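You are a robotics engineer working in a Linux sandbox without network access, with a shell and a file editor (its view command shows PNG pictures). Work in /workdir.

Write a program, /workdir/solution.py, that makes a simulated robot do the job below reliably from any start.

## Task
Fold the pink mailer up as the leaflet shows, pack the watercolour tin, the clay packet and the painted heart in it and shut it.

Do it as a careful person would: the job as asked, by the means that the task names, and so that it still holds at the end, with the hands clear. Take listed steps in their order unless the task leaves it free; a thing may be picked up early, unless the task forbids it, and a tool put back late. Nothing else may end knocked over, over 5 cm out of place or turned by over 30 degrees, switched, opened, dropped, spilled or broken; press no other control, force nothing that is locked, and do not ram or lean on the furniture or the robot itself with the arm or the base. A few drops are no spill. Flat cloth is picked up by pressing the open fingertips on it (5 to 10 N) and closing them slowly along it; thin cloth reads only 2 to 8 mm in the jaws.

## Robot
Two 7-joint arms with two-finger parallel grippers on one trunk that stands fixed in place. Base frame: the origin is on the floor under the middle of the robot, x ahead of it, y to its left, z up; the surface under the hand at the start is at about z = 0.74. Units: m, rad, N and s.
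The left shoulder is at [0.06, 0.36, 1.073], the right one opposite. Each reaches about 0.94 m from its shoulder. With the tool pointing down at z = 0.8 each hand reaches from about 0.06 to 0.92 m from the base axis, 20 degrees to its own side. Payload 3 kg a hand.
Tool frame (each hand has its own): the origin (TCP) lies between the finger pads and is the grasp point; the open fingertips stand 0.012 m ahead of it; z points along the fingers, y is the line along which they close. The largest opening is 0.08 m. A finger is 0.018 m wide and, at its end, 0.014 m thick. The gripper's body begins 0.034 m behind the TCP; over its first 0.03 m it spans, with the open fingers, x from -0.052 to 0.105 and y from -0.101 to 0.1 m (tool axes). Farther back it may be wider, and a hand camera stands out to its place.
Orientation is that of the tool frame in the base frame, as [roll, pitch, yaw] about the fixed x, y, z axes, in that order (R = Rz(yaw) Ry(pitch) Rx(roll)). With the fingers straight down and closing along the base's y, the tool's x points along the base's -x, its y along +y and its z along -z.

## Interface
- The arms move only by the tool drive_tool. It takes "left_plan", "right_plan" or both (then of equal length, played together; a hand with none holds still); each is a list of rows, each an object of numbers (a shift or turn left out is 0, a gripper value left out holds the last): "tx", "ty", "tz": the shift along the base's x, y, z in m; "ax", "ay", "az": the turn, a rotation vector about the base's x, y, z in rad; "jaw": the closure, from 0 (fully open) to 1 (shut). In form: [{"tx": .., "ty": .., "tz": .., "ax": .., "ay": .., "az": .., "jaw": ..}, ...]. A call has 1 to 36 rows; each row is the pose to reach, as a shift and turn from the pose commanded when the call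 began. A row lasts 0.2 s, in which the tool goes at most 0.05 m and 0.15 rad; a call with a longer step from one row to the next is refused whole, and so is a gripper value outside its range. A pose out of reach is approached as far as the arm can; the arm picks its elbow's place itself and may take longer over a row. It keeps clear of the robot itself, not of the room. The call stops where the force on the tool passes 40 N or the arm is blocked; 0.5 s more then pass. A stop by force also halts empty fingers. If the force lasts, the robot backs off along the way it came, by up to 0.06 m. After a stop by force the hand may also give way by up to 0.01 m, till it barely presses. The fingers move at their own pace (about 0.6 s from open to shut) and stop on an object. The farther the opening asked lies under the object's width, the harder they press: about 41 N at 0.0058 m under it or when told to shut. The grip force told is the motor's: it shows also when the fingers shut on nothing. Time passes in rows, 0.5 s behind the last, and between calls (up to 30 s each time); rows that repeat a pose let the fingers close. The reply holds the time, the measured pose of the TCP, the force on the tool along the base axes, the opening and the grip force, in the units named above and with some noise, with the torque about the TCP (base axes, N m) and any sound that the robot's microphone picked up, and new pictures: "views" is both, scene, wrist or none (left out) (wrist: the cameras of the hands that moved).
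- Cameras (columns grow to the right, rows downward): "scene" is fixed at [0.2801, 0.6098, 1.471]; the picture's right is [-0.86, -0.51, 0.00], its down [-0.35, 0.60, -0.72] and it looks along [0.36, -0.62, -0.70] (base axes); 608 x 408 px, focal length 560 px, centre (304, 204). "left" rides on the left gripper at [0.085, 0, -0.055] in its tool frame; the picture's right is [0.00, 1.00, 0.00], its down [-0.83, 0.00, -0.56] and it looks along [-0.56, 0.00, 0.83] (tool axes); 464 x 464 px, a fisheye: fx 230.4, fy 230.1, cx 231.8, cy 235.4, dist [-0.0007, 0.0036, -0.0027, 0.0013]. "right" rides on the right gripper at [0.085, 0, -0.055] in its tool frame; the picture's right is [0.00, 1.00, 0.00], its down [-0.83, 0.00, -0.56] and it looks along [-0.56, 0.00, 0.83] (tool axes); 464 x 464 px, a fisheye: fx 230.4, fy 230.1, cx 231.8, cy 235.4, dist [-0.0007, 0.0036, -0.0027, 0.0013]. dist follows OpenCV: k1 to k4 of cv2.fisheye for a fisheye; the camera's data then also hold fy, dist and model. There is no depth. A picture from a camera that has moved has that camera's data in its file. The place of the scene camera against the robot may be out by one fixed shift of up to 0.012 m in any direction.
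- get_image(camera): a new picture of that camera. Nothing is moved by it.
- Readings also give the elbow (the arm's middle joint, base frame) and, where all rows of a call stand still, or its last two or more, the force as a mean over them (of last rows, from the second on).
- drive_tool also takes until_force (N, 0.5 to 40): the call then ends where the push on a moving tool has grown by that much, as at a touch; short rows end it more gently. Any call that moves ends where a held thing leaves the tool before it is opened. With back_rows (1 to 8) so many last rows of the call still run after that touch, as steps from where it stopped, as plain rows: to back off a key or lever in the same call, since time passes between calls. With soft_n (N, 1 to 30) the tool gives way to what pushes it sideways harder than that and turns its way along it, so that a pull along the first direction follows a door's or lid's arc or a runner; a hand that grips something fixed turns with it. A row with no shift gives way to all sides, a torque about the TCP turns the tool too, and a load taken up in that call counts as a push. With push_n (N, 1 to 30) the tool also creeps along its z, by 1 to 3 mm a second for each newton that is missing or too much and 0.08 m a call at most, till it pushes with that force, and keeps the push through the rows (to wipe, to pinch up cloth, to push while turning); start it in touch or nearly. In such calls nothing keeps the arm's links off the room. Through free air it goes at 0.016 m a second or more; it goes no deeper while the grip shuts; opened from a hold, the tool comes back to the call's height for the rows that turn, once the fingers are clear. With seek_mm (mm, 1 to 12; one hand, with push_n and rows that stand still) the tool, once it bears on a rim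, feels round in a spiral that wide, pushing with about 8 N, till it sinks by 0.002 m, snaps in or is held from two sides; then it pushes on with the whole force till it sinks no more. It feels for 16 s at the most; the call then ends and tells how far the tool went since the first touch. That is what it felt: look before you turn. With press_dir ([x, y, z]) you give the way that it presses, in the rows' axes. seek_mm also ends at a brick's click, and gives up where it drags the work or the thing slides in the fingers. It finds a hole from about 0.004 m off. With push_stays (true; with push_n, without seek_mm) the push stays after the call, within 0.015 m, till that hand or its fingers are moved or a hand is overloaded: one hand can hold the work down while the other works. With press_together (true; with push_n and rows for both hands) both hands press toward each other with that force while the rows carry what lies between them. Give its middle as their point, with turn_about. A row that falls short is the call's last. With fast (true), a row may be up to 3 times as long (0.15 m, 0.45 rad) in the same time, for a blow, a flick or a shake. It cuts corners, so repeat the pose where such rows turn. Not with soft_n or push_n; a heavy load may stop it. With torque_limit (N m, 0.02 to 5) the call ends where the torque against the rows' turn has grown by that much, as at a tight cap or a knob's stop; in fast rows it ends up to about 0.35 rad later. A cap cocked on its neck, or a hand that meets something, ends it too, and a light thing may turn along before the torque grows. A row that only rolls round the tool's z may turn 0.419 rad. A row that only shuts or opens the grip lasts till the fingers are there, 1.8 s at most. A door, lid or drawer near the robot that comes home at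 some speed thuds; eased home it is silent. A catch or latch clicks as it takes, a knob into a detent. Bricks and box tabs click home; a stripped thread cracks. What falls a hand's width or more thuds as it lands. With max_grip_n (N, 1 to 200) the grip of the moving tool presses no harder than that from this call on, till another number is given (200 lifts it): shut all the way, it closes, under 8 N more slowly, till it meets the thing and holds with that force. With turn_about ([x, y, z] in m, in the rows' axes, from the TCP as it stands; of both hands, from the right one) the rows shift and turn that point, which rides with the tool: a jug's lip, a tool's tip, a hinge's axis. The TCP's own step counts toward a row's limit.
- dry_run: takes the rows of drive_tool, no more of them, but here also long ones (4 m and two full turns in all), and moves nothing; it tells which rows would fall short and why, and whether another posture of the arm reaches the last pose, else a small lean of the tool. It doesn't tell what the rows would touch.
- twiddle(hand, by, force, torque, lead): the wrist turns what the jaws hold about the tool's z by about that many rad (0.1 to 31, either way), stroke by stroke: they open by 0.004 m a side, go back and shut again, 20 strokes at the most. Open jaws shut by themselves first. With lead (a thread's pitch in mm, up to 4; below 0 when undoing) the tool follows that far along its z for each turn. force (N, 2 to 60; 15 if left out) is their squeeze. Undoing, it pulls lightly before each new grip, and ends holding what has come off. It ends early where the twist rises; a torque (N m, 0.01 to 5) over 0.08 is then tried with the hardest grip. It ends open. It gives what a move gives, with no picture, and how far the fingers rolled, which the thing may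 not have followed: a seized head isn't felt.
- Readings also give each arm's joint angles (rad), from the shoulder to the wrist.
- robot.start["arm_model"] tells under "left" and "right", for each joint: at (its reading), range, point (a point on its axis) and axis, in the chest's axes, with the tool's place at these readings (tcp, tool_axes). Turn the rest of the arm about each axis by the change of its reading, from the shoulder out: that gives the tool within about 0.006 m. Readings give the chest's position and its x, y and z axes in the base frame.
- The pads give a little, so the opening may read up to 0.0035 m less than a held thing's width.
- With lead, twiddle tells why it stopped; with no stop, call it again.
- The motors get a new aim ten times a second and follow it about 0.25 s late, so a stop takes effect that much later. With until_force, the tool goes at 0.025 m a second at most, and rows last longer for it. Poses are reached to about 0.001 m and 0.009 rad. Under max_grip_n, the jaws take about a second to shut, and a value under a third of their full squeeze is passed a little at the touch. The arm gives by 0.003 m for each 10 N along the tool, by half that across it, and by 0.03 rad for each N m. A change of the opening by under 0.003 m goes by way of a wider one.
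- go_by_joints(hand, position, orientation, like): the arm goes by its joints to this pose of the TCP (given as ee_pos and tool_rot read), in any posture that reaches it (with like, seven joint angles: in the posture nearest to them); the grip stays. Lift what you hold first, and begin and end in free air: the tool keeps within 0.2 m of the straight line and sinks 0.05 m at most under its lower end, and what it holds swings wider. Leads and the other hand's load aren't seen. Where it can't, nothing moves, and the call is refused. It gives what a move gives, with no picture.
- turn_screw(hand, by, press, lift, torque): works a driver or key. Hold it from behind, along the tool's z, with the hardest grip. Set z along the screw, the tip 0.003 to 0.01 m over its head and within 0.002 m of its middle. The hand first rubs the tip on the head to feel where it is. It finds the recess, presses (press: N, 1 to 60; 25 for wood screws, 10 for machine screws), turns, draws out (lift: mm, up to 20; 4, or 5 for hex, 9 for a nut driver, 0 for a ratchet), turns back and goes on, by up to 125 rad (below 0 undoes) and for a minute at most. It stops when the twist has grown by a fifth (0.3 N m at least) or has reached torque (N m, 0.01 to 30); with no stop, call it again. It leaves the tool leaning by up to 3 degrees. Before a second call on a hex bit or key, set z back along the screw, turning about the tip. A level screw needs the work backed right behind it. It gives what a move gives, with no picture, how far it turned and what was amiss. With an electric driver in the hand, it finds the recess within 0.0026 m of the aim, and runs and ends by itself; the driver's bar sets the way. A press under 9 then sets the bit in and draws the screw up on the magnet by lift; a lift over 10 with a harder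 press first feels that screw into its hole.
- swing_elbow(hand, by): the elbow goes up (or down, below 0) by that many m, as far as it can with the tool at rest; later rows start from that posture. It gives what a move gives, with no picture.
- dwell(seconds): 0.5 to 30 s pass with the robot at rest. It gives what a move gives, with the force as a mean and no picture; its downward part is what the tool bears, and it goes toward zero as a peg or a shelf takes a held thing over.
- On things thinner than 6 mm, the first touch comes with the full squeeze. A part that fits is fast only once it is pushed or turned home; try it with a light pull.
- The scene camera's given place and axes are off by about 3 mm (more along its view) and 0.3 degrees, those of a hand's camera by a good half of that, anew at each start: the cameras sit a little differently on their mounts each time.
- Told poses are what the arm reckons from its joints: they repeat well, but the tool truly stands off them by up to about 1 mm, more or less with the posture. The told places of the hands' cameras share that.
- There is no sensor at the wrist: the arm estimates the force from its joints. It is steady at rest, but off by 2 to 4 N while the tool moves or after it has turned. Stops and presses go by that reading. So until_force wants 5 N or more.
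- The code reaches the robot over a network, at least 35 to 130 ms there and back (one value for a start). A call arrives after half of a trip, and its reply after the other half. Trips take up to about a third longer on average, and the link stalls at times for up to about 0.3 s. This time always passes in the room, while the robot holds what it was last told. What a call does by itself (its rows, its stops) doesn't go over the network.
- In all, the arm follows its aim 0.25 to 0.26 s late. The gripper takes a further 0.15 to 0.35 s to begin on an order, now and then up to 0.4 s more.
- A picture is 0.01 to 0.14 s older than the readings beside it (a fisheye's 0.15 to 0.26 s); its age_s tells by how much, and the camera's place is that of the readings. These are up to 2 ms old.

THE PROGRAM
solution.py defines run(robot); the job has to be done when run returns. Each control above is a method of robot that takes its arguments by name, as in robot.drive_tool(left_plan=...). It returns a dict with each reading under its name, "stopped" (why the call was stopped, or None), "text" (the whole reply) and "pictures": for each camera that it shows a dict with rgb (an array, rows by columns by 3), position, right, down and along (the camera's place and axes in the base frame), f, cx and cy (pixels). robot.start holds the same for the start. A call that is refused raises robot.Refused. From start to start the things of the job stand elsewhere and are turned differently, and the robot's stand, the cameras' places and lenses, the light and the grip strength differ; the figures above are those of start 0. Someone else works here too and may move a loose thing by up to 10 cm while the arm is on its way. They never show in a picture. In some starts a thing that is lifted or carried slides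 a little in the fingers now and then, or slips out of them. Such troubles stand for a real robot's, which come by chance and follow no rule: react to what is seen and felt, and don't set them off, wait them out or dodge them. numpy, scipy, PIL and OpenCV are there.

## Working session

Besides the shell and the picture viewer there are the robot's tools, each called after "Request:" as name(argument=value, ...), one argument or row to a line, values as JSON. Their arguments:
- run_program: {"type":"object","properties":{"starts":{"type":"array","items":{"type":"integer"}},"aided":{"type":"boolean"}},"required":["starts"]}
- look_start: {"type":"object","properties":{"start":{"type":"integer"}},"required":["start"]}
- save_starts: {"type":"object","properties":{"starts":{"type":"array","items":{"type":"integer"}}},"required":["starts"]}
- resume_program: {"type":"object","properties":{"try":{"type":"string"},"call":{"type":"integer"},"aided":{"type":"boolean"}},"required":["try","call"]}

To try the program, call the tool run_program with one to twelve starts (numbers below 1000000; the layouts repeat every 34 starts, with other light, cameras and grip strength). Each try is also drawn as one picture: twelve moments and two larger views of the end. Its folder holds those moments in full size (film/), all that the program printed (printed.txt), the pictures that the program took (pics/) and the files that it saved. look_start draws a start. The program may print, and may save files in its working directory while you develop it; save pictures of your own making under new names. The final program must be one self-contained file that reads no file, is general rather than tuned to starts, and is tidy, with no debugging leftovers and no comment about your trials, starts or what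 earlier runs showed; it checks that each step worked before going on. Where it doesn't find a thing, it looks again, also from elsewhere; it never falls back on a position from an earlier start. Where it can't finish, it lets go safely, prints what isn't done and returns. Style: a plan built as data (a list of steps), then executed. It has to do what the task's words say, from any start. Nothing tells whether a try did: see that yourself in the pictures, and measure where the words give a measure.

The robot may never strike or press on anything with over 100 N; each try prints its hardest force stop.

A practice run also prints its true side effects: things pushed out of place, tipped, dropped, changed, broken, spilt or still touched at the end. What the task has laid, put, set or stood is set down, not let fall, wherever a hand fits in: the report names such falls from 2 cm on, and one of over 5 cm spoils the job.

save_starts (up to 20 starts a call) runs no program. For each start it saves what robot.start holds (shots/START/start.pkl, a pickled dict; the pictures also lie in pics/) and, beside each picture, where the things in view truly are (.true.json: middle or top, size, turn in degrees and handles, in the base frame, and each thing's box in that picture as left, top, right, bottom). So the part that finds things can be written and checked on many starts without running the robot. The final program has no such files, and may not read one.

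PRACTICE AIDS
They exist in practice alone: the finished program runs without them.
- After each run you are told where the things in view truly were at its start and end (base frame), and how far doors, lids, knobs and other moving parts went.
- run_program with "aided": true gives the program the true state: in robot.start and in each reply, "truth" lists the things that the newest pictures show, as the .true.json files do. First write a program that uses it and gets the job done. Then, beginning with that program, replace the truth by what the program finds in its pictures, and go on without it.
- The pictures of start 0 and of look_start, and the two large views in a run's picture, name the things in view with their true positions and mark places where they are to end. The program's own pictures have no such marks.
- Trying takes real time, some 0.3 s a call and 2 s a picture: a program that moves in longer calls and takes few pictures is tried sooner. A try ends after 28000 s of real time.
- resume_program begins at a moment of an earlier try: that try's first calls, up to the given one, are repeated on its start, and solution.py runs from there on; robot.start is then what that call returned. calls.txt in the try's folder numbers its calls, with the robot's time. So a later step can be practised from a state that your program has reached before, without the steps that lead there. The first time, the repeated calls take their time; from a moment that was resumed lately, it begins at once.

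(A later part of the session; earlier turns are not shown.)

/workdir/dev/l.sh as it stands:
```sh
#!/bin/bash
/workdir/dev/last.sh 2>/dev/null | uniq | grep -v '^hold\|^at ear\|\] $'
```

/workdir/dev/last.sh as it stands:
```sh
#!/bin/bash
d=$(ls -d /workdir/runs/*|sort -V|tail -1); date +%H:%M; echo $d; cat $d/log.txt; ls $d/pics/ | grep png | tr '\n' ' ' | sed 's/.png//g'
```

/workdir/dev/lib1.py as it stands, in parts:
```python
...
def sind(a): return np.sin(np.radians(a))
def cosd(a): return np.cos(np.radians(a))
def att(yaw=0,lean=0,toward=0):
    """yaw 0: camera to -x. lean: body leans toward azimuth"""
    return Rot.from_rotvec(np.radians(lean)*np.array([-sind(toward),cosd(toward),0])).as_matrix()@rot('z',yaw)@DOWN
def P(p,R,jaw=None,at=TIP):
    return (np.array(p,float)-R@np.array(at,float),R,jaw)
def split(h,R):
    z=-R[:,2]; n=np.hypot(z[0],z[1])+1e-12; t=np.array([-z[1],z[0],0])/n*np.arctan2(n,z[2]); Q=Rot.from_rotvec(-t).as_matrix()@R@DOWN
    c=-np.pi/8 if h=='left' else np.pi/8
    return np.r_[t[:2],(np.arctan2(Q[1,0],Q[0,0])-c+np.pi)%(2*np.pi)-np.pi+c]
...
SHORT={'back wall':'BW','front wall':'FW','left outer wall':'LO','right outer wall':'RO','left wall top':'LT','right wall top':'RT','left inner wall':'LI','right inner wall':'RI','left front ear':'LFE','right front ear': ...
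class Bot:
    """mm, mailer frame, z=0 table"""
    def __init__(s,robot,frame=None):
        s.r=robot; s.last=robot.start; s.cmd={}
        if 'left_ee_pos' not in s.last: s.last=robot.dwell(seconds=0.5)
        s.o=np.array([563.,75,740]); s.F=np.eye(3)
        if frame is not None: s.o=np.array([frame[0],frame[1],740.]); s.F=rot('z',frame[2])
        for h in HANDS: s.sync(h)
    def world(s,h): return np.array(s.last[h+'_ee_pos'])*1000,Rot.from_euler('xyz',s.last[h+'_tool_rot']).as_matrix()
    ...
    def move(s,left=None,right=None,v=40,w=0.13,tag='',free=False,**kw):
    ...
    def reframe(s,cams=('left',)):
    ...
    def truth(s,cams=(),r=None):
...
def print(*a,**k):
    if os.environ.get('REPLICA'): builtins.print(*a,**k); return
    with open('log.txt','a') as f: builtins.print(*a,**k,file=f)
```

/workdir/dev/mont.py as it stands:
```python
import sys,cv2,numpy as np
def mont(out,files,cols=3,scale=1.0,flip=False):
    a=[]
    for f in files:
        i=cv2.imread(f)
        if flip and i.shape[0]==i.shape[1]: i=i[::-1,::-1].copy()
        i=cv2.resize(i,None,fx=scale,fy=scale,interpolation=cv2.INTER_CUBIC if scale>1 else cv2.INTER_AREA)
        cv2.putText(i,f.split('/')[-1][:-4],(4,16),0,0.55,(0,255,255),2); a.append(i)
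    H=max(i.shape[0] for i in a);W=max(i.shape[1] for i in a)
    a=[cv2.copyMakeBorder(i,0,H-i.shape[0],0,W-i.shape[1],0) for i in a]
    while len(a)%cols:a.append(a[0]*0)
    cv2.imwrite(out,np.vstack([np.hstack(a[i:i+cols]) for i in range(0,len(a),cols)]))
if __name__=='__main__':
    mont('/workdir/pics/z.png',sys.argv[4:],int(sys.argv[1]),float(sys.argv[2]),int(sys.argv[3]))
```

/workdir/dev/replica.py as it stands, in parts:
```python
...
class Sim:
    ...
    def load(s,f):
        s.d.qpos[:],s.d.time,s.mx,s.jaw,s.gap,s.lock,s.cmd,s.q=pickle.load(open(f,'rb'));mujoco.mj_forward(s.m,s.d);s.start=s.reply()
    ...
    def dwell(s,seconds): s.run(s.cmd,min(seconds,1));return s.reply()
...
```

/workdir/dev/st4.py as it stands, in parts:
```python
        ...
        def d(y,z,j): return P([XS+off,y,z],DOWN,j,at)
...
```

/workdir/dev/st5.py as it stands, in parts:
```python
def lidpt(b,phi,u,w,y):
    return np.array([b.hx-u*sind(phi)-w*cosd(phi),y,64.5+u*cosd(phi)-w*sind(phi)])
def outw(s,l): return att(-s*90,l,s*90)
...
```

```bash
cd /workdir/dev; cat replica.py
```

```text
"""Own rough model (from measurements) of blank + floating hands, with the robot's call interface."""
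import numpy as np, mujoco, cv2, pickle, itertools
from scipy.spatial.transform import Rotation as Rot
from scipy.spatial import ConvexHull
from scipy.optimize import least_squares
def sym(h): return h+[(x,-y) for x,y in h[::-1]]
PAN=[('base',None,None,None,sym([(-54,88),(54,88)]),0),
 ('front wall','base',(-54,0),(0,1,0),sym([(-116.5,85),(-54,85)]),170),
 ('back wall','base',(54,0),(0,-1,0),sym([(54,85),(117,85)]),170),
 ('lid','back wall',(117,0),(0,-1,0),sym([(117,77),(222,77)]),154),
 ('tuck flap','lid',(222,0),(0,-1,0),sym([(222,71),(264,71),(275,66),(280,55)]),142)]
for s,n in((1,'left'),(-1,'right')):
    m=lambda L:[(x,s*y) for x,y in L]; ax=(s,0,0)
    ear=[(56.5,85),(56.5,131),(60,134.5),(99,134.5),(113,110),(115,85)]
    PAN+=[(n+' front ear','front wall',(-86,85*s),ax,m([(-x,y) for x,y in ear]),58),(n+' back ear','back wall',(86,85*s),ax,m(ear),58),
     (n+' lid wing','lid',(168,77*s),ax,m([(119.5,77),(130,100),(150,118),(166,130),(198,130),(216,77)]),97),
     (n+' outer wall','base',(0,88.2*s),ax,m([(-54,88.2),(54,88.2),(54,151.2),(-54,151.2)]),108),
     (n+' wall top',n+' outer wall',(0,151.2*s),ax,m([(-51,151.2),(51,151.2),(51,158.1),(-51,158.1)]),102),
     (n+' inner wall',n+' wall top',(0,158.1*s),ax,m([(-51,158.1),(51,158.1),(48.5,219),(-48.5,219)]),102)]
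def box(x,y,z): return list(itertools.product(x,y,z))
def cyl(r,z): return [(r*np.cos(a),r*np.sin(a),k) for a in np.arange(12)*np.pi/6 for k in z]
HAND={'body':box((-16,16),(-100,100),(-34,))+box((-22,22),(-102,102),(-70,))+box((-23,23),(-92,92),(-112,))+cyl(32,(-95,-105)),
 'bbox':box((-52,-29),(-17,17),(-44,-80)),'cam':[(x,y,z) for x,z in((75,-62),(94,-47),(110,-69),(91,-84)) for y in(-14,14)],
 'rod':box((28,),(-5,5),(-88,-99))+box((85,),(-5,5),(-66,-77)),'l7':cyl(45,(-103,-160)),'l6':cyl(50,(-160,-285))}
FING={'f':box((-8.75,8.75),(9,14),(12.2,))+box((-9,9),(9,15),(-7,))+box((-10.4,10.4),(20,26),(-22,))+box((-10.5,10.5),(0,26),(-41,)),'pad':box((-8.5,8.5),(0,9.5),(-6,11.4))}
def vs(v): return ' '.join(f'{x/1000:.5f}' for x in np.ravel(v))
class Refused(Exception): pass
ARM=pickle.load(open('/workdir/shots/0/start.pkl','rb'))['arm_model']
for a in ARM.values():
    for k in ('point','axis','at','range','tool_axes'): a[k]=np.array(a[k],float)
def fk(h,q):
    a=ARM[h];R=np.eye(3);t=np.array([0,0,1.073]);pts=[];ax=[]
    for i in range(7):
        p=a['point'][i];pts.append(R@p+t);ax.append(R@a['axis'][i]);Q=cv2.Rodrigues(a['axis'][i]*(q[i]-a['at'][i]))[0];t=t+R@(p-Q@p);R=R@Q
    return R@a['tcp']+t,R@a['tool_axes'].T,np.array(pts),np.array(ax)
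def ik(h,p,R,q):
    lo,hi=ARM[h]['range'].T;q=q.copy()
    for it in range(25):
        pp,RR,pts,ax=fk(h,q);e=np.r_[p-pp,.3*cv2.Rodrigues(R@RR.T)[0].ravel()]
        if np.linalg.norm(e)<3e-4 and it>1: break
        J=np.r_[np.cross(ax,pp-pts).T,.3*ax.T];Ji=J.T@np.linalg.inv(J@J.T+2e-4*np.eye(6))
        n=.1*(np.maximum(lo+.3-q,0)-np.maximum(q-hi+.3,0))
        q=np.clip(q+np.clip(Ji@e+(n-Ji@J@n)*(it<6),-.2,.2),lo,hi)
    return q,np.linalg.norm(e)
def balls(h,q):
    p,R,P,A=fk(h,q);z=R[:,2];w=P[5];f=(P[3]-w)/np.linalg.norm(P[3]-w);g=A[4]*np.sign(A[4]@f)
    caps=[(p-.135*z,p-.245*z,.05),(w-.005*A[5],w+.075*A[5],.058),(w+.085*A[5],w+.07*A[5]+.15*g,.04),(w+.17*g,w+.36*g,.062),(P[3]-.05*A[3],P[3]+.05*A[3],.07)]
    return np.array([[*(a+(b-a)*t),r] for a,b,r in caps for t in np.linspace(0,1,6)])
def hull_pts(V):
    V=np.array(V,float)/1000;H=ConvexHull(V);return np.unique(np.round(np.concatenate([V[H.simplices[:,i]]*t+V[H.simplices[:,i-1]]*(1-t) for i in range(3) for t in np.linspace(0,1,9)]),3),axis=0),np.unique(H.equations.round(4),axis=0)
HP={n:hull_pts(v) for n,v in HAND.items()};ALLP=np.concatenate([v[0] for v in HP.values()])
def clearance(q,cmd):
    B={h:balls(h,q[h]) for h in q};L,Rr=B['left'],B['right'];W={h:ALLP@cmd[h][1].T+cmd[h][0] for h in q}
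    arm=(np.linalg.norm(L[:,None,:3]-Rr[None,:,:3],axis=2)-L[:,3,None]-Rr[None,:,3]).min();hand=1
    for h,o in(('left','right'),('right','left')):
        arm=min(arm,(np.linalg.norm(W[h][::5,None]-B[o][None,:18,:3],axis=2)-B[o][:18,3]).min()-.03)
        X=(W[h]-cmd[o][0])@cmd[o][1];hand=min(hand,*[(X@e[:,:3].T+e[:,3]).max(1).min() for _,e in HP.values()])
    return arm*1000,hand*1000,min(min(W[h][:,2].min(),(B[h][:,2]-B[h][:,3]).min()) for h in q)*1000-740
class Sim:
    Refused=Refused
    def __init__(s,frame=(563,75,0),mu=0.45,My=0.8,kin=False):
        s.My=My;s.kin=kin;A=[];s.verts={}
        def geom(n,v,**k):
            A.append(f'<mesh name="{n}" vertex="{vs(v)}"/>');s.verts[n]=np.array(v,float)/1000
            return f'<geom name="{n}" type="mesh" mesh="{n}" '+' '.join(f'{a}="{b}"' for a,b in k.items())+'/>'
        def body(P,pp):
            n,_,piv,ax,poly,L=P;piv=np.array(piv or(0,0),float)
            g=geom(n,[(x-piv[0],y-piv[1],z) for x,y in poly for z in(-1.45,1.45)],density=165)
            head=f'<body name="{n}" pos="{vs([*(piv-pp),0])}"><joint name="{n}" axis="{ax[0]} {ax[1]} {ax[2]}" damping="{L*2e-5}" armature="2e-5" range="-30 131"/>' if ax else f'<body name="base" pos="{vs([frame[0],frame[1],741.5])}" euler="0 0 {frame[2]}"><freejoint/>'
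            return head+g+''.join(body(c,piv) for c in PAN if c[1]==n)+'</body>'
        W=body(PAN[0],0);s.cmd={'left':(np.array([.58,frame[1]/1000+.05,1.02]),np.diag([-1.,1,-1])),'right':(np.array([.52,frame[1]/1000-.4,1.03]),np.diag([-1.,1,-1]))};act='';eq=''
        for h in s.cmd:
            k=h[0].upper()
            W+=f'<body name="{h}" gravcomp="1" pos="{vs(s.cmd[h][0]*1000)}" quat="0 0 1 0"><joint type="free" name="{h}"/><inertial pos="0 0 0" mass="1" diaginertia=".01 .01 .01"/>'+''.join(geom(k+'.'+n,v) for n,v in HAND.items())
            for sg in(1,-1):
                W+=f'<body name="{h}{sg}" gravcomp="1"><inertial pos="0 0 0" mass=".05" diaginertia="1e-5 1e-5 1e-5"/><joint name="{h}{sg}" type="slide" axis="0 {sg} 0" damping="100" armature="1"/>'+''.join(geom(f'{k}.{n}{"+" if sg>0 else "-"}',np.array(v)*[1,sg,1],friction=1.0 if n=='pad' else mu) for n,v in FING.items())+'</body>'
            W+='</body>';eq+=f'<joint joint1="{h}1" joint2="{h}-1" solref="0.003 1"/>';act+=f'<exclude body1="{h}1" body2="{h}-1"/>'
        s.m=m=mujoco.MjModel.from_xml_string(f'<mujoco><option timestep="0.001" integrator="implicitfast" cone="elliptic" impratio="300"/><default><geom friction="{mu}" solref="0.003 1" solimp="0.97 0.995 0.0005"/></default><asset>{"".join(A)}</asset><worldbody><geom name="table" type="plane" size="2 2 1" pos="0 0 .74"/>{W}</worldbody><equality>{eq}</equality><contact>{act}</contact></mujoco>')
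        s.d=mujoco.MjData(m);s.names=[p[0] for p in PAN[1:]];s.qi=np.array([m.joint(n).qposadr[0] for n in s.names]);s.vi=np.array([m.joint(n).dofadr[0] for n in s.names])
        s.L=np.array([p[5] for p in PAN[1:]])/1000;s.mx=np.full(16,np.radians(12));s.jaw={h:0. for h in s.cmd};s.gap={h:.08 for h in s.cmd};s.grip={h:35. for h in s.cmd};s.lock=np.zeros(16,bool)
        for h in s.cmd:
            for sg in(1,-1): s.d.joint(f'{h}{sg}').qpos[0]=.04
        s.q={h:np.array(ARM[h]['at']) for h in s.cmd};s.frames=[];s.con={}
        mujoco.mj_forward(m,s.d);s.start=s.reply()
    def pose(s,**A):
        for k,a in A.items():
            i=s.names.index(k.replace('_',' '));s.d.qpos[s.qi[i]]=np.radians(a);s.mx[i]=np.radians(a/.62+12)
        mujoco.mj_forward(s.m,s.d);s.start=s.reply()
    def save(s,f): pickle.dump((s.d.qpos.copy(),s.d.time,s.mx,s.jaw,s.gap,s.lock,s.cmd,s.q),open(f,'wb'))
    def load(s,f):
        s.d.qpos[:],s.d.time,s.mx,s.jaw,s.gap,s.lock,s.cmd,s.q=pickle.load(open(f,'rb'));mujoco.mj_forward(s.m,s.d);s.start=s.reply()
    def run(s,to,T):
        if s.kin:
            for h in to: s.d.joint(h).qpos[:]=np.r_[to[h][0],Rot.from_matrix(to[h][1]).as_quat(scalar_first=True)]
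            s.cmd=dict(to);s.d.time+=T;mujoco.mj_kinematics(s.m,s.d);return
        m,d=s.m,s.d;n=int(T*500);a=dict(s.cmd);rv={h:cv2.Rodrigues(to[h][1]@a[h][1].T)[0].ravel() for h in a}
        H=[(h,m.body(h).id,m.joint(h).dofadr[0],m.joint(h+'1').qposadr[0],m.joint(h+'1').dofadr[0]) for h in a]
        for i in range(1,n+1):
            for h,b,v,jq,jv in H:
                p=a[h][0]+(to[h][0]-a[h][0])*i/n;R=cv2.Rodrigues(rv[h]*i/n)[0]@a[h][1];Rb=d.xmat[b].reshape(3,3)
                d.qfrc_applied[v:v+3]=2500*(p-d.xpos[b])-90*(d.qvel[v:v+3]-(to[h][0]-a[h][0])/T)
                d.qfrc_applied[v+3:v+6]=35*cv2.Rodrigues(Rb.T@R)[0].ravel()-1*(d.qvel[v+3:v+6]-Rb.T@rv[h]/T)
                s.gap[h]+=np.clip(.08*(1-s.jaw[h])-(.004 if s.jaw[h]==1 else 0)-s.gap[h],-2.7e-4,2.7e-4)
                d.qfrc_applied[jv:jv+2]=np.clip(7000*(s.gap[h]-2*d.qpos[jq]),-s.grip[h],40)+max(0,-d.qpos[jq])*1e5
            th=d.qpos[s.qi];s.mx=np.maximum(s.mx,th);r=.62*(s.mx-np.radians(12))
            d.qfrc_applied[s.vi]=-s.My*s.L*np.clip((th-r)/(s.mx-r),-1,1)
            for k in(7,13):
                if not s.lock[k] and abs(th[k]-1.571)<.1 and abs(th[k:k+3].sum()-4.712)<.05: s.lock[k:k+3]=True;s.con['CLICK']=0
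            d.qfrc_applied[s.vi[s.lock]]=-1.*(th[s.lock]-np.pi/2)
            mujoco.mj_step(m,d,2)
            if i%20==0:
                f=np.zeros(6);c={}
                for j in range(d.ncon):
                    g=sorted(m.geom(x).name for x in d.contact[j].geom)
                    if '.' in g[0]+g[1]: mujoco.mj_contactForce(m,d,j,f);k='>'.join(g);c[k]=c.get(k,0)+f[0]
                for k in c: s.con[k]=max(s.con.get(k,0),c[k])
        s.cmd=dict(to)
    def drive_tool(s,left_plan=None,right_plan=None,max_grip_n=None,**k):
        a=dict(s.cmd);pl={h:p for h,p in(('left',left_plan),('right',right_plan)) if p};N=len(next(iter(pl.values())))
        for i in range(N):
            to=dict(a)
            for h,p in pl.items():
                r=p[i];to[h]=(a[h][0]+[r.get(x,0) for x in('tx','ty','tz')],Rot.from_rotvec([r.get(x,0) for x in('ax','ay','az')]).as_matrix()@a[h][1]);s.jaw[h]=r.get('jaw',s.jaw[h])
                if max_grip_n: s.grip[h]=min(35,max_grip_n)
                assert np.linalg.norm(to[h][0]-s.cmd[h][0])<.0501
                s.q[h],e=ik(h,*to[h],s.q[h]);lo,hi=ARM[h]['range'].T;mg=np.minimum(s.q[h]-lo,hi-s.q[h]);mg[3]=min(mg[3],s.q[h][3]-.65)
                if e>.001: s.con['IK '+h]=max(s.con.get('IK '+h,0),e*1000)
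                if mg.min()<.08: k=f'lim{mg.argmin()+1} '+h;s.con[k]=min(s.con.get(k,99),mg.min()*100)
            for k,x,lim in zip(('ARM','HAND','LOW'),clearance(s.q,to),(25,10,6)):
                if x<lim: s.con[k]=min(s.con.get(k,99),x)
            s.run(to,.2)
        s.run(s.cmd,.5);return s.reply()
    def dwell(s,seconds): s.run(s.cmd,min(seconds,1));return s.reply()
    def get_image(s,camera): return s.reply()
    def reply(s):
        d=s.d;r={'stopped':None,'clock':round(d.time,1),'pictures':{},'text':'C '+', '.join(f'{k} {v:.0f}' for k,v in s.con.items()) if s.con else 'clock'};s.con={}
        for h in s.cmd:
            b=d.body(h);r[h+'_ee_pos']=b.xpos.copy();r[h+'_tool_rot']=Rot.from_matrix(b.xmat.reshape(3,3)).as_euler('xyz');r[h+'_force']=2500*(b.xpos-s.cmd[h][0]);r[h+'_finger_gap']=2*d.joint(h+'1').qpos[0];r[h+'_joint angles']=s.q[h]
        R=d.body('base').xmat.reshape(3,3)
        r['truth']=[{'name':'pink mailer','centre':np.round(d.body('base').xpos,4).tolist(),'yaw':round(np.degrees(np.arctan2(R[1,0],R[0,0]))-90,1),'tilt':round(np.degrees(np.arccos(min(1,R[2,2]))))}]+[{'name':'pink mailer '+n,'now':np.degrees(d.qpos[i]),'pivot':d.joint(n).xanchor.tolist(),'axis':d.joint(n).xaxis.tolist()} for n,i in zip(s.names,s.qi)]
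        return r
    def snap(s,tag,az=140,el=25):
        s.frames.append((tag,s.d.xpos.copy(),s.d.xmat.copy()))
    def film(s,az=140,el=25,cols=5,S=330,sc=850,sel=None,c=(0,0,.08)):
        ims=[];az,el=np.radians([az,el]);w=np.array([np.cos(az)*np.cos(el),np.sin(az)*np.cos(el),np.sin(el)]);u=np.array([-np.sin(az),np.cos(az),0]);v=np.cross(u,w);C=np.array([u,v,w])
        o=s.frames[0][1][s.m.body('base').id]+c
        for tag,xp,xm in(s.frames if sel is None else s.frames[sel]):
            im=np.full((S,S,3),(170,150,110),np.uint8);Z=np.full((S,S),-1e9);ID=np.zeros((S,S),int)
            for gi,(n,V) in enumerate(s.verts.items()):
                b=s.m.geom(n).bodyid[0];Q=(V@xm[b].reshape(3,3).T+xp[b]-o)@C.T*sc+[S/2,S/2,0];Hh=ConvexHull(Q)
                col=np.array((170,160,250) if '.' not in n else(70,70,70) if n[2:5] in('pad','cam','rod','bbo') else(240,240,240) if n[0]=='L' else(190,240,200))
                for t,e in zip(Hh.simplices,Hh.equations):
                    if e[2]<.02: continue
                    M=np.zeros((S,S),np.uint8);cv2.fillConvexPoly(M,np.int32(Q[t,:2]*16),1,8,4);y,x=np.nonzero(M);z=np.minimum(-(e[0]*x+e[1]*y+e[3])/e[2],Q[t,2].max());k=z>Z[y,x];y,x=y[k],x[k]
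                    Z[y,x]=z[k];im[y,x]=col*(.65+.35*np.clip(e[:3]@[.4,-.6,.69],-.5,1));ID[y,x]=gi+1
            im[1:,1:][(ID[1:,1:]!=ID[:-1,1:])|(ID[1:,1:]!=ID[1:,:-1])]//=2
            cv2.putText(im,tag,(3,14),0,.5,(0,0,0));ims.append(im)
        while len(ims)%cols: ims.append(ims[0]*0)
        cv2.imwrite('/workdir/pics/z.png',np.vstack([np.hstack(ims[i:i+cols]) for i in range(0,len(ims),cols)]))
```

```bash
cd /workdir/dev; cat > st6.py <<'E'
def roof(b,s,phi,tk,extra=0,up=0,rf=44,rr=52):
    f=lidpt(b,phi,105+rf*cosd(tk)+1.5*sind(tk),rf*sind(tk)-1.5*cosd(tk),0); r=lidpt(b,phi,105-rr,-1.5,0); d=r-f
    return P((f+r)/2+[0,0,up],att(-s*90,np.degrees(np.arctan2(-d[2],d[0])),0),min(80,np.linalg.norm(d)+extra))
def tuck_in(b,h,phi=38):
    s=SG[h]
    b.move(**{h:[P([-20,s*100,220],outw(s,0),80),roof(b,s,phi,80,10,80),roof(b,s,phi,80,10,35)]},free=True)
    b.move(**{h:[roof(b,s,phi,80,10),roof(b,s,phi,80)]},v=6,tag='roof',views='both')
    b.move(**{h:[roof(b,s,phi+1,88),roof(b,s,phi+2,96)]},tag='r96',views='both')
    b.move(**{h:[roof(b,s,phi+3,104),roof(b,s,phi+4,112),roof(b,s,phi+4,118)]},tag='r118',views='both')
    b.move(**{h:[roof(b,s,a,118) for a in(45,48,50,52,54,56)]},tag='p56',views='both')
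    b.move(**{h:[roof(b,s,a,118) for a in(58,60,62,64)]},tag='p64',views='both')
    b.move(**{h:[roof(b,s,64,112,20,0)]*3+[roof(b,s,64,112,20,60),P([-15,0,170],outw(s,0),80)]+[P([-15,0,170],outw(s,0),0)]},v=15,tag='let',views='both')
    def pr(a): return P(lidpt(b,a,85,-1.5,0),outw(s,0),0,[0,-s*14,12])
    b.move(**{h:[pr(a) for a in range(50,81,3)]},tag='pr80',views='both')
    b.move(**{h:[pr(a) for a in range(82,92,1)]},tag='pr91',views='both')
    b.move(**{h:P([-20,s*100,200],outw(s,0),0)},v=20,tag='done',views='both')
E
cat lib1.py st2.py st3.py st4.py st5.py st6.py - > ../solution.py <<'E'
def run(robot):
    b=Bot(robot,(496,72,2)); b.reframe(['left']); b.hx=53.4; tuck_in(b,'right')
    b.last=robot.dwell(seconds=10); b.truth(['scene'])
E
```

```text
(no output)
```

Request:
resume_program(
  try="036_start0",
  call=238,
  aided=true,
)

```text
start 0: the program ran to its end; ended at 543 s after 13 calls; force stops 0; side effects: none; picture: runs/037_start0/film.png
truly, at the start (base frame, m): pink mailer middle [0.563, 0.075, 0.741], turned -90.0 degrees; watercolour tin middle [0.635, -0.308, 0.754], turned -91.0 degrees; pink mailer inside top [0.567, 0.075, 0.743], turned -90.0 degrees; clay packet middle [0.55, -0.301, 0.754], turned -100.0 degrees; painted heart middle [0.465, -0.294, 0.754], turned -85.0 degrees; pink mailer back wall middle [0.649, 0.075, 0.741], turned to -0.0 degrees (shut 90.0, open 0.0); pink mailer left outer wall middle [0.563, 0.195, 0.741], turned to -0.0 degrees (shut 90.0, open 0.0); pink mailer left back ear middle [0.647, 0.184, 0.741], turned to 0.0 degrees (shut 90.0, open 0.0); pink mailer left wall top middle [0.563, 0.23, 0.741], turned to 0.0 degrees (shut 90.0, open 0.0); pink mailer front wall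 middle [0.478, 0.075, 0.741], turned to 0.0 degrees (shut 90.0, open 0.0); pink mailer left front ear middle [0.479, 0.184, 0.741], turned to -0.0 degrees (shut 90.0, open 0.0); gift board middle [0.55, -0.301, 0.743], turned -95.0 degrees; pink mailer lid middle [0.732, 0.075, 0.741], turned to -0.0 degrees (shut 90.0, open 0.0); pink mailer left lid wing middle [0.733, 0.175, 0.741], turned to 0.0 degrees (shut 90.0, open 0.0); pink mailer left inner wall middle [0.563, 0.264, 0.741], turned to 0.0 degrees (shut 90.0, open 0.0); pink mailer right back ear middle [0.647, -0.034, 0.741], turned to 0.0 degrees (shut 90.0, open 0.0)
truly, at the end (base frame, m): pink mailer middle [0.538, 0.059, 0.741], turned -87.0 degrees; clay packet middle [0.54, 0.067, 0.751], turned -177.0 degrees; painted heart middle [0.538, 0.027, 0.751], turned -176.0 degrees; pink mailer tuck flap middle [0.48, 0.056, 0.858], turned to 52.8 degrees (shut 90.0, open 0.0); pink mailer right lid wing middle [0.539, -0.019, 0.817], turned to 88.2 degrees (shut 90.0, open 0.0); pink mailer right wall top middle [0.543, -0.026, 0.805], turned to 84.4 degrees (shut 90.0, open 0.0); pink mailer lid middle [0.549, 0.059, 0.835], turned to 52.7 degrees (shut 90.0, open 0.0); pink mailer right front ear middle [0.512, -0.028, 0.773], turned to 89.5 degrees (shut 90.0, open 0.0); pink mailer right inner wall middle [0.543, -0.022, 0.774], turned to 94.9 degrees (shut 90.0, open 0.0); pink mailer right outer wall middle [0.543, -0.029, 0.773], turned to 89.6 degrees (shut 90.0, open 0.0); pink mailer front wall middle [0.483, 0.056, 0.773], turned to 87.1 degrees (shut 90.0, open 0.0); pink mailer left lid wing middle [0.53, 0.136, 0.817], turned to 88.2 degrees (shut 90.0, open 0.0); pink mailer left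 wall top middle [0.534, 0.144, 0.805], turned to 83.1 degrees (shut 90.0, open 0.0); pink mailer left outer wall middle [0.533, 0.147, 0.773], turned to 89.6 degrees (shut 90.0, open 0.0); gift board middle [0.55, -0.301, 0.743], turned -95.0 degrees; yellow napkin middle [0.808, 0.481, 0.764], its own corners [[0.841, 0.467, 0.744], [0.88, 0.404, 0.751], [0.726, 0.531, 0.741], [0.82, 0.546, 0.74]], 21% lying open
truly, parts that move: pink mailer back wall turns from 90 (shut) to 0 (open) degrees: -0 at the start, -0 to 91.2 on the way, 91.2 at the end; pink mailer left outer wall turns from 90 (shut) to 0 (open) degrees: -0 at the start, -0 to 89.6 on the way, 89.6 at the end; pink mailer left back ear turns from 90 (shut) to 0 (open) degrees: 0 at the start, 0 to 89.5 on the way, 89.5 at the end; pink mailer left wall top turns from 90 (shut) to 0 (open) degrees: 0 at the start, 0 to 83.1 on the way, 83.1 at the end; pink mailer front wall turns from 90 (shut) to 0 (open) degrees: 0 at the start, 0 to 87.2 on the way, 87.1 at the end; pink mailer left front ear turns from 90 (shut) to 0 (open) degrees: -0 at the start, -0 to 89.5 on the way, 89.5 at the end; pink mailer lid turns from 90 (shut) to 0 (open) degrees: -0 at the start, -0.9 to 86.5 on the way, 52.7 at the end; pink mailer left lid wing turns from 90 (shut) to 0 (open) degrees: 0 at the start, -0.3 to 130.7 on the way, 88.2 at the end
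```

```bash
cd /workdir/dev; ./l.sh
```

```text
00:30
/workdir/runs/037_start0
     T  LO=90 RO=90 LT=83 RT=84 LI=96 RI=95 LFE=90 RFE=90 LID=34 TK=80 LW=87 RW=87
     frame [495.7  71.7] 1.7
roof t=513.0 | r e[-0.2  0.2  0.1] F[ 1 -3  0] g76.1
     T  BW=91 FW=87 LID=36 TK=83
r96 t=514.3 | r e[-0.4  0.5  0.8] F[ 0 -3  0] g68.2
     T [-2  0  0  0  0] LID=39 TK=97
r118 t=515.6 | r e[-0.4  0.   0.6] F[ 0 -1  3] g52.9
     T [2 0 0 0 0] LID=43 TK=115 RW=88
p56 t=518.0 | r e[-1.   0.2  1.1] F[ 1 -3  2] g52.9
     T  LID=54 TK=117 LW=88
p64 t=520.0 | r e[-0.2 -0.   1.2] F[-1 -3  4] g52.4
     T  LID=61 TK=119
let t=524.3 | r e[-0.2  0.2  0.6] F[ 3 -2 -1] g0.0
     T [ 1 -1  0  0  0] LID=31 TK=76 LW=86 RW=86
pr80 t=527.4 | r e[0.  0.2 1.2] F[2 1 4] g0.0
     T [44 -1  0 -1  0] LID=81 TK=66 LW=89 RW=89
pr91 t=530.1 | r e[0.  0.4 5.8] F[-3 -5 14] g0.0
     T [44 -2  0 -1  0] LID=86 TK=25
done t=532.6 | r e[-0.4  0.7 -0.9] F[ 0  1 -3] g0.0
     T [ 42 -14   0   1   0] LID=53 TK=53
290_left 290_right 290_scene 291_left 293_right 293_scene 294_right 294_scene 295_right 295_scene 296_right 296_scene 297_right 297_scene 298_right 298_scene 299_right 299_scene 300_right 300_scene 301_right 301_scene 303_scene 
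```

```bash
cd /workdir/dev; python - <<'E'
s=open('st6.py').read()
i=s.index("    b.move(**{h:[roof(b,s,64,112,20,0)]")
s=s[:i]+'''    def pr(a,g,l=0): return P(lidpt(b,a,53,-1.5,0),att(-s*90,l,180),g,[0,s*g/2,12])
    b.move(**{h:[pr(66,52,18),pr(68,52,9),pr(70,52)]},tag='pr70',views='both')
    b.move(**{h:[pr(74,53),pr(78,56),pr(82,60)]},tag='pr82',views='both')
    b.move(**{h:[pr(a,60) for a in range(84,91,2)]},tag='pr90',views='both')
    b.move(**{h:[pr(a,60) for a in range(91,96,1)]},tag='pr95',views='both')
    b.move(**{h:P([-20,s*10,200],outw(s,0),60)},v=10,tag='done',views='both')
'''
open('st6.py','w').write(s)
import numpy as np
exec(open('lib1.py').read().split('class Bot')[0]); print(att(90))
E
cat lib1.py st2.py st3.py st4.py st5.py st6.py - > ../solution.py <<'E'
def run(robot):
    b=Bot(robot,(496,72,2)); b.reframe(['left']); b.hx=53.4; tuck_in(b,'right')
    b.last=robot.dwell(seconds=10); b.truth(['scene'])
E
```

```text
[[-0. -1.  0.]
 [-1.  0.  0.]
 [ 0.  0. -1.]]
```

Request:
resume_program(
  try="036_start0",
  call=238,
  aided=true,
)

```text
start 0: the program ran to its end; ended at 540 s after 14 calls; force stops 0; side effects: none; picture: runs/038_start0/film.png
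truly, at the start (base frame, m): pink mailer middle [0.563, 0.075, 0.741], turned -90.0 degrees; watercolour tin middle [0.635, -0.308, 0.754], turned -91.0 degrees; pink mailer inside top [0.567, 0.075, 0.743], turned -90.0 degrees; clay packet middle [0.55, -0.301, 0.754], turned -100.0 degrees; painted heart middle [0.465, -0.294, 0.754], turned -85.0 degrees; pink mailer back wall middle [0.649, 0.075, 0.741], turned to -0.0 degrees (shut 90.0, open 0.0); pink mailer left outer wall middle [0.563, 0.195, 0.741], turned to -0.0 degrees (shut 90.0, open 0.0); pink mailer left back ear middle [0.647, 0.184, 0.741], turned to 0.0 degrees (shut 90.0, open 0.0); pink mailer left wall top middle [0.563, 0.23, 0.741], turned to 0.0 degrees (shut 90.0, open 0.0); pink mailer front wall middle [0.478, 0.075, 0.741], turned to 0.0 degrees (shut 90.0, open 0.0); pink mailer left front ear middle [0.479, 0.184, 0.741], turned to -0.0 degrees (shut 90.0, open 0.0); gift board middle [0.55, -0.301, 0.743], turned -95.0 degrees; pink mailer lid middle [0.732, 0.075, 0.741], turned to -0.0 degrees (shut 90.0, open 0.0); pink mailer left lid wing middle [0.733, 0.175, 0.741], turned to 0.0 degrees (shut 90.0, open 0.0); pink mailer left inner wall middle [0.563, 0.264, 0.741], turned to 0.0 degrees (shut 90.0, open 0.0); pink mailer right back ear middle [0.647, -0.034, 0.741], turned to 0.0 degrees (shut 90.0, open 0.0)
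truly, at the end (base frame, m): pink mailer middle [0.497, 0.071, 0.741], turned -88.0 degrees; painted heart middle [0.489, 0.039, 0.751], turned -179.0 degrees; pink mailer lid middle [0.497, 0.071, 0.802], turned to 91.3 degrees (shut 90.0, open 0.0); pink mailer right wall top middle [0.5, -0.014, 0.805], turned to 84.4 degrees (shut 90.0, open 0.0); pink mailer left wall top middle [0.494, 0.156, 0.805], turned to 83.1 degrees (shut 90.0, open 0.0); pink mailer tuck flap middle [0.445, 0.069, 0.772], turned to 88.3 degrees (shut 90.0, open 0.0); pink mailer front wall middle [0.441, 0.069, 0.773], turned to 87.1 degrees (shut 90.0, open 0.0); pink mailer right lid wing middle [0.5, -0.007, 0.779], turned to 89.1 degrees (shut 90.0, open 0.0); pink mailer right inner wall middle [0.5, -0.011, 0.774], turned to 94.9 degrees (shut 90.0, open 0.0); pink mailer back wall middle [0.55, 0.072, 0.773], turned to 91.2 degrees (shut 90.0, open 0.0); pink mailer left lid wing middle [0.495, 0.148, 0.779], turned to 89.1 degrees (shut 90.0, open 0.0); pink mailer right front ear middle [0.468, -0.015, 0.773], turned to 89.5 degrees (shut 90.0, open 0.0); pink mailer right outer wall middle [0.5, -0.018, 0.773], turned to 89.6 degrees (shut 90.0, open 0.0); pink mailer left inner wall middle [0.494, 0.152, 0.774], turned to 96.2 degrees (shut 90.0, open 0.0); pink mailer left outer wall middle [0.494, 0.159, 0.773], turned to 89.6 degrees (shut 90.0, open 0.0); yellow napkin middle [0.808, 0.481, 0.764], its own corners [[0.841, 0.467, 0.744], [0.88, 0.404, 0.751], [0.726, 0.531, 0.741], [0.82, 0.546, 0.74]], 21% lying open
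truly, parts that move: pink mailer back wall turns from 90 (shut) to 0 (open) degrees: -0 at the start, -0 to 91.2 on the way, 91.2 at the end; pink mailer left outer wall turns from 90 (shut) to 0 (open) degrees: -0 at the start, -0 to 89.6 on the way, 89.6 at the end; pink mailer left back ear turns from 90 (shut) to 0 (open) degrees: 0 at the start, 0 to 0 on the way, 0 at the end; pink mailer left wall top turns from 90 (shut) to 0 (open) degrees: 0 at the start, 0 to 83.1 on the way, 83.1 at the end; pink mailer front wall turns from 90 (shut) to 0 (open) degrees: 0 at the start, 0 to 87.1 on the way, 87.1 at the end; pink mailer left front ear turns from 90 (shut) to 0 (open) degrees: -0 at the start, -0 to 89.5 on the way, 89.5 at the end; pink mailer lid turns from 90 (shut) to 0 (open) degrees: -0 at the start, -0 to 91.3 on the way, 91.3 at the end; pink mailer left lid wing turns from 90 (shut) to 0 (open) degrees: 0 at the start, 0 to 89.1 on the way, 89.1 at the end
```

```bash
cd /workdir/dev; ./l.sh
```

```text
00:32
/workdir/runs/038_start0
     T  LO=90 RO=90 LT=83 RT=84 LI=96 RI=95 LFE=90 RFE=90 LID=34 TK=80 LW=87 RW=87
     frame [495.7  71.7] 1.7
roof t=513.0 | r e[-0.3 -0.1 -0.1] F[ 1 -3  0] g76.1
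     T [-3 -1  0  0  0] BW=91 FW=87 LID=36 TK=84
r96 t=514.1 | r e[-0.7 -0.2  0.3] F[ 0 -3  0] g67.1
     T [-2 -1  0  0  0] LID=40 TK=98
r118 t=515.4 | r e[-0.3 -0.1  0.4] F[0 0 4] g52.4
     T [ 3 -1  0  0  0] LID=43 TK=115 RW=88
p56 t=517.3 | r e[-0.4 -0.1  0.6] F[ 3 -2  4] g52.6
     T [ 3 -1  0  0  0] LID=57 LW=88
p64 t=518.8 | r e[-0.2 -0.   0.6] F[ 2 -2  4] g52.6
     T [ 3 -1  0  0  0] LID=64
pr70 t=520.7 | r e[-0.  -0.1  1.5] F[ 0 -1  2] g51.6
     T [ 3 -1  0  0  0] LID=69 TK=102
pr82 t=522.1 | r e[-0.1 -0.1  0.6] F[ 4 -1  4] g59.9
     T [ 1 -1  0  0  0] LID=81 TK=97
pr90 t=523.6 | r e[-0.3 -0.2  0.6] F[ 2 -1  4] g59.8
     T [ 1 -1  0  0  0] LID=89 TK=91
pr95 t=525.3 | r e[-0.4 -0.4  2.8] F[ 1 -4  9] g59.5
     T [ 1 -1  0  0  0] LID=91 TK=88
done t=528.8 | r e[-1.  -0.2 -0.9] F[ 2 -2 -3] g59.8
291_left 291_right 291_scene 292_left 294_right 294_scene 295_right 295_scene 296_right 296_scene 297_right 297_scene 298_right 298_scene 299_right 299_scene 300_right 300_scene 301_right 301_scene 302_right 302_scene 303_right 303_scene 305_scene 
```

View /workdir/runs/038_start0/film.png

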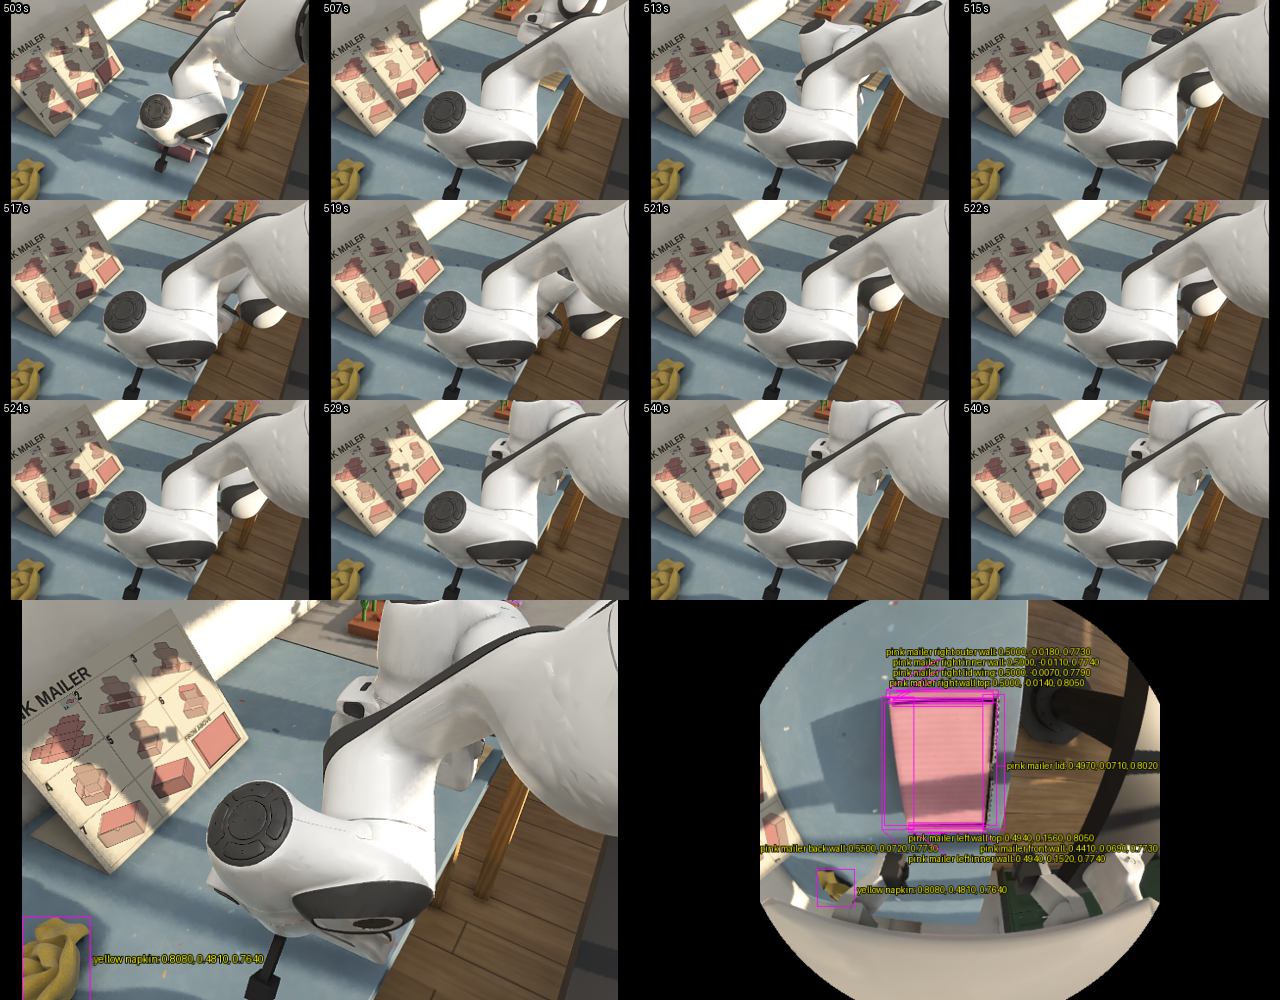

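```bash
cd /workdir/dev; ls ../shots/1/pics; python mont.py 4 0.8 1 $(for s in 1 5 8 10 15 20 22 24 27 30 31 33; do echo ../shots/$s/pics/*left.png; done); python - <<'E'
import json,glob
print(open(glob.glob('../shots/1/pics/*left.json')[0]).read())
t=json.load(open(glob.glob('../shots/1/pics/*left.true.json')[0]));print(json.dumps(t)[:1200])
E
```

```text
000_left.json
000_left.png
000_left.true.json
000_right.json
000_right.png
000_right.true.json
000_scene.json
000_scene.png
000_scene.true.json
{"position": [0.4561, 0.19, 1.1194], "right": [-0.0027, 1.0, -0.0011], "down": [0.8267, 0.0028, 0.5626], "along": [0.5626, 0.0006, -0.8267], "f": 230.4, "cx": 231.8, "cy": 235.4, "fy": 230.1, "dist": [-0.0007, 0.0036, -0.0027, 0.0013], "model": "fisheye", "age_s": 0.184}
{"time_s": 0.0, "things": [{"name": "pink mailer", "centre": [0.643, 0.204, 0.741], "size": [0.176, 0.108, 0.003], "yaw": -91.0, "tilt": 0, "foot_top_z": [0.74, 0.743], "box": [191, 176, 293, 232]}, {"name": "watercolour tin", "centre": [0.735, -0.188, 0.754], "size": [0.07, 0.044, 0.016], "yaw": -88.0, "tilt": 0, "foot_top_z": [0.746, 0.762], "box": [60, 237, 89, 258]}, {"name": "pink mailer inside", "top": [0.647, 0.204, 0.743], "size": [0.132, 0.081], "yaw": -91.0}, {"name": "clay packet", "centre": [0.65, -0.186, 0.754], "size": [0.062, 0.036, 0.016], "yaw": -97.0, "tilt": 0, "foot_top_z": [0.746, 0.762], "box": [49, 206, 76, 226]}, {"name": "painted heart", "centre": [0.564, -0.184, 0.754], "size": [0.049, 0.04, 0.016], "yaw": -82.0, "tilt": 0, "foot_top_z": [0.746, 0.762], "box": [43, 168, 65, 192]}, {"name": "gift board", "centre": [0.65, -0.186, 0.743], "size": [0.13, 0.25, 0.006], "yaw": -92.0, "tilt": 0, "foot_top_z": [0.74, 0.746], "box": [26, 149, 108, 260]}, {"name": "pink mailer front wall", "centre":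 [0.558, 0.206, 0.741], "moves": "turns", "axis": [0.02, 1.0, 0.0], "pivot": [0.589, 0.205, 0.741], "now": 0.0, "shut_open": [90.0, 0.0], "box": [189, 142, 296, 181]}, {"
```

View /workdir/pics/z.png

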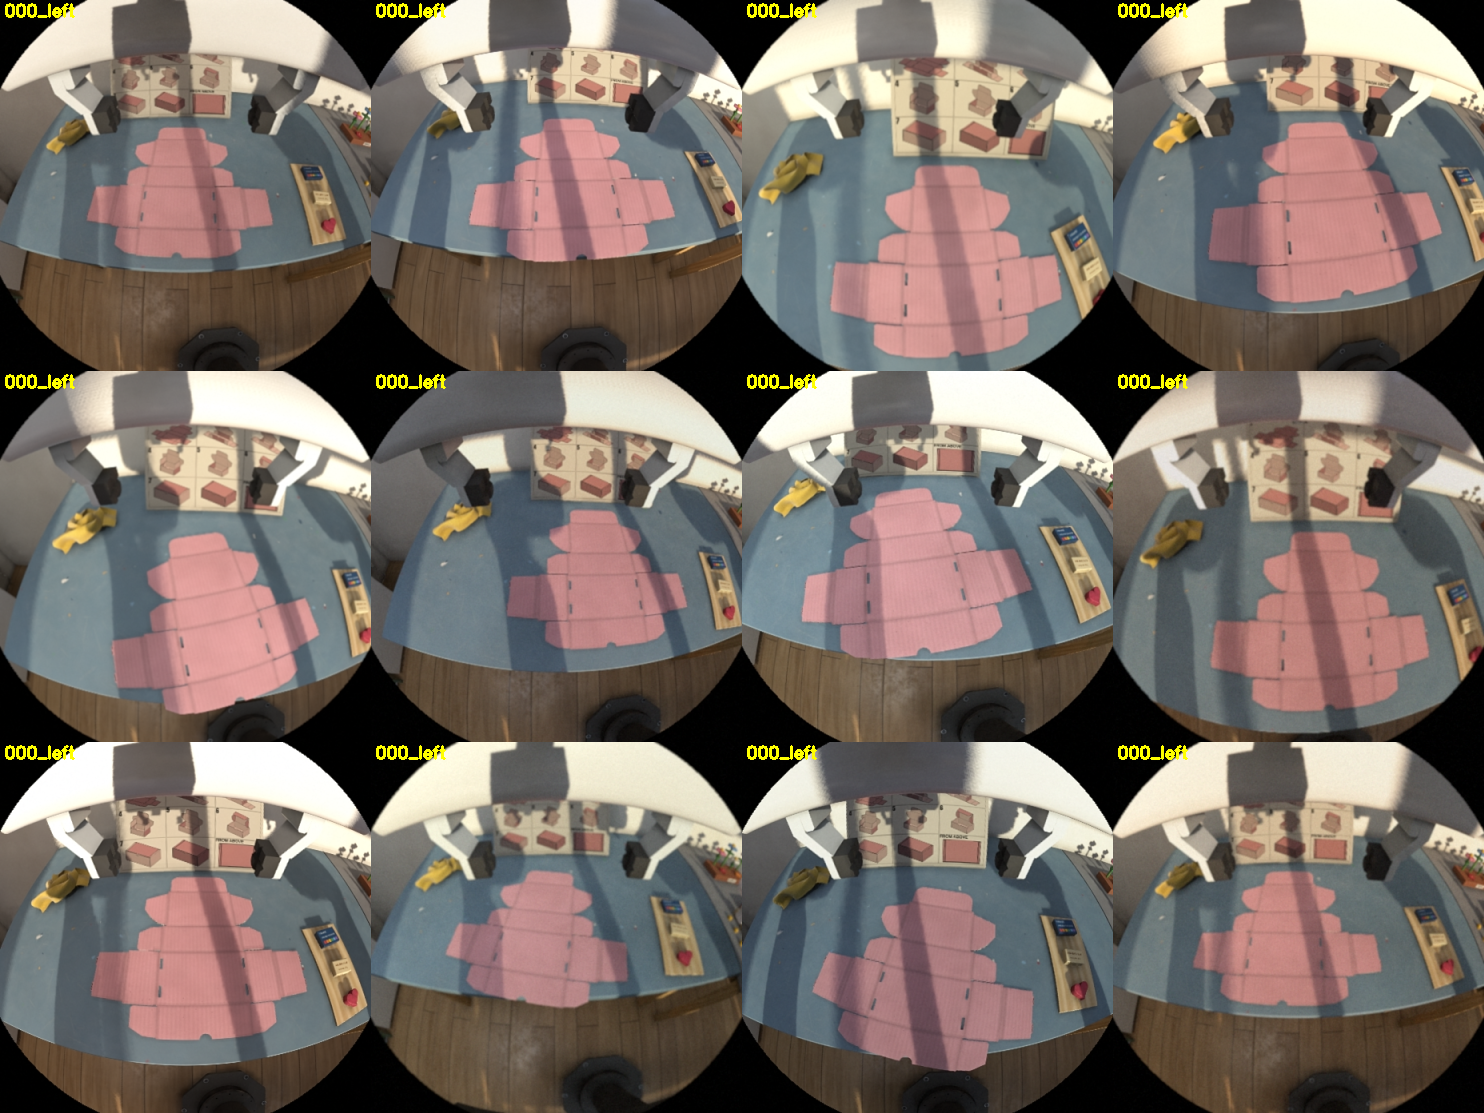

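```bash
cd /workdir/dev; cat > chroma.py <<'E'
import cv2,numpy as np,sys,glob
ims=[]
fs=[f'../shots/{s}/pics/000_left.png' for s in (8,10,24,30,31)]+['../runs/036_start0/pics/283_left.png','../runs/036_start0/pics/288_right.png','../runs/038_start0/pics/303_right.png']
for f in fs:
    im=cv2.imread(f); a=cv2.GaussianBlur(im.astype(np.float32),(0,0),1)+4
    u=np.log(a[...,2]/a[...,1]); v=np.log(a[...,0]/a[...,1]); k=a.sum(2)>60
    p=np.full((340,340,3),255,np.uint8)
    for g in np.arange(-.6,1.01,.2): p[:,min(339,int((g+.7)*200))]=200; p[min(339,max(0,int((.7-g)*200)))]=200
    p[:,140]=0;p[140]=0
    p[np.clip((.7-v[k])*200,0,339).astype(int),np.clip((u[k]+.7)*200,0,339).astype(int)]=im[k]
    ims.append(np.vstack([cv2.resize(im[::-1,::-1],(340,340)),p]))
cv2.imwrite('../pics/z.png',np.vstack([np.hstack(ims[:4]),np.hstack(ims[4:])]))
E
python chroma.py
```

```text
(no output)
```

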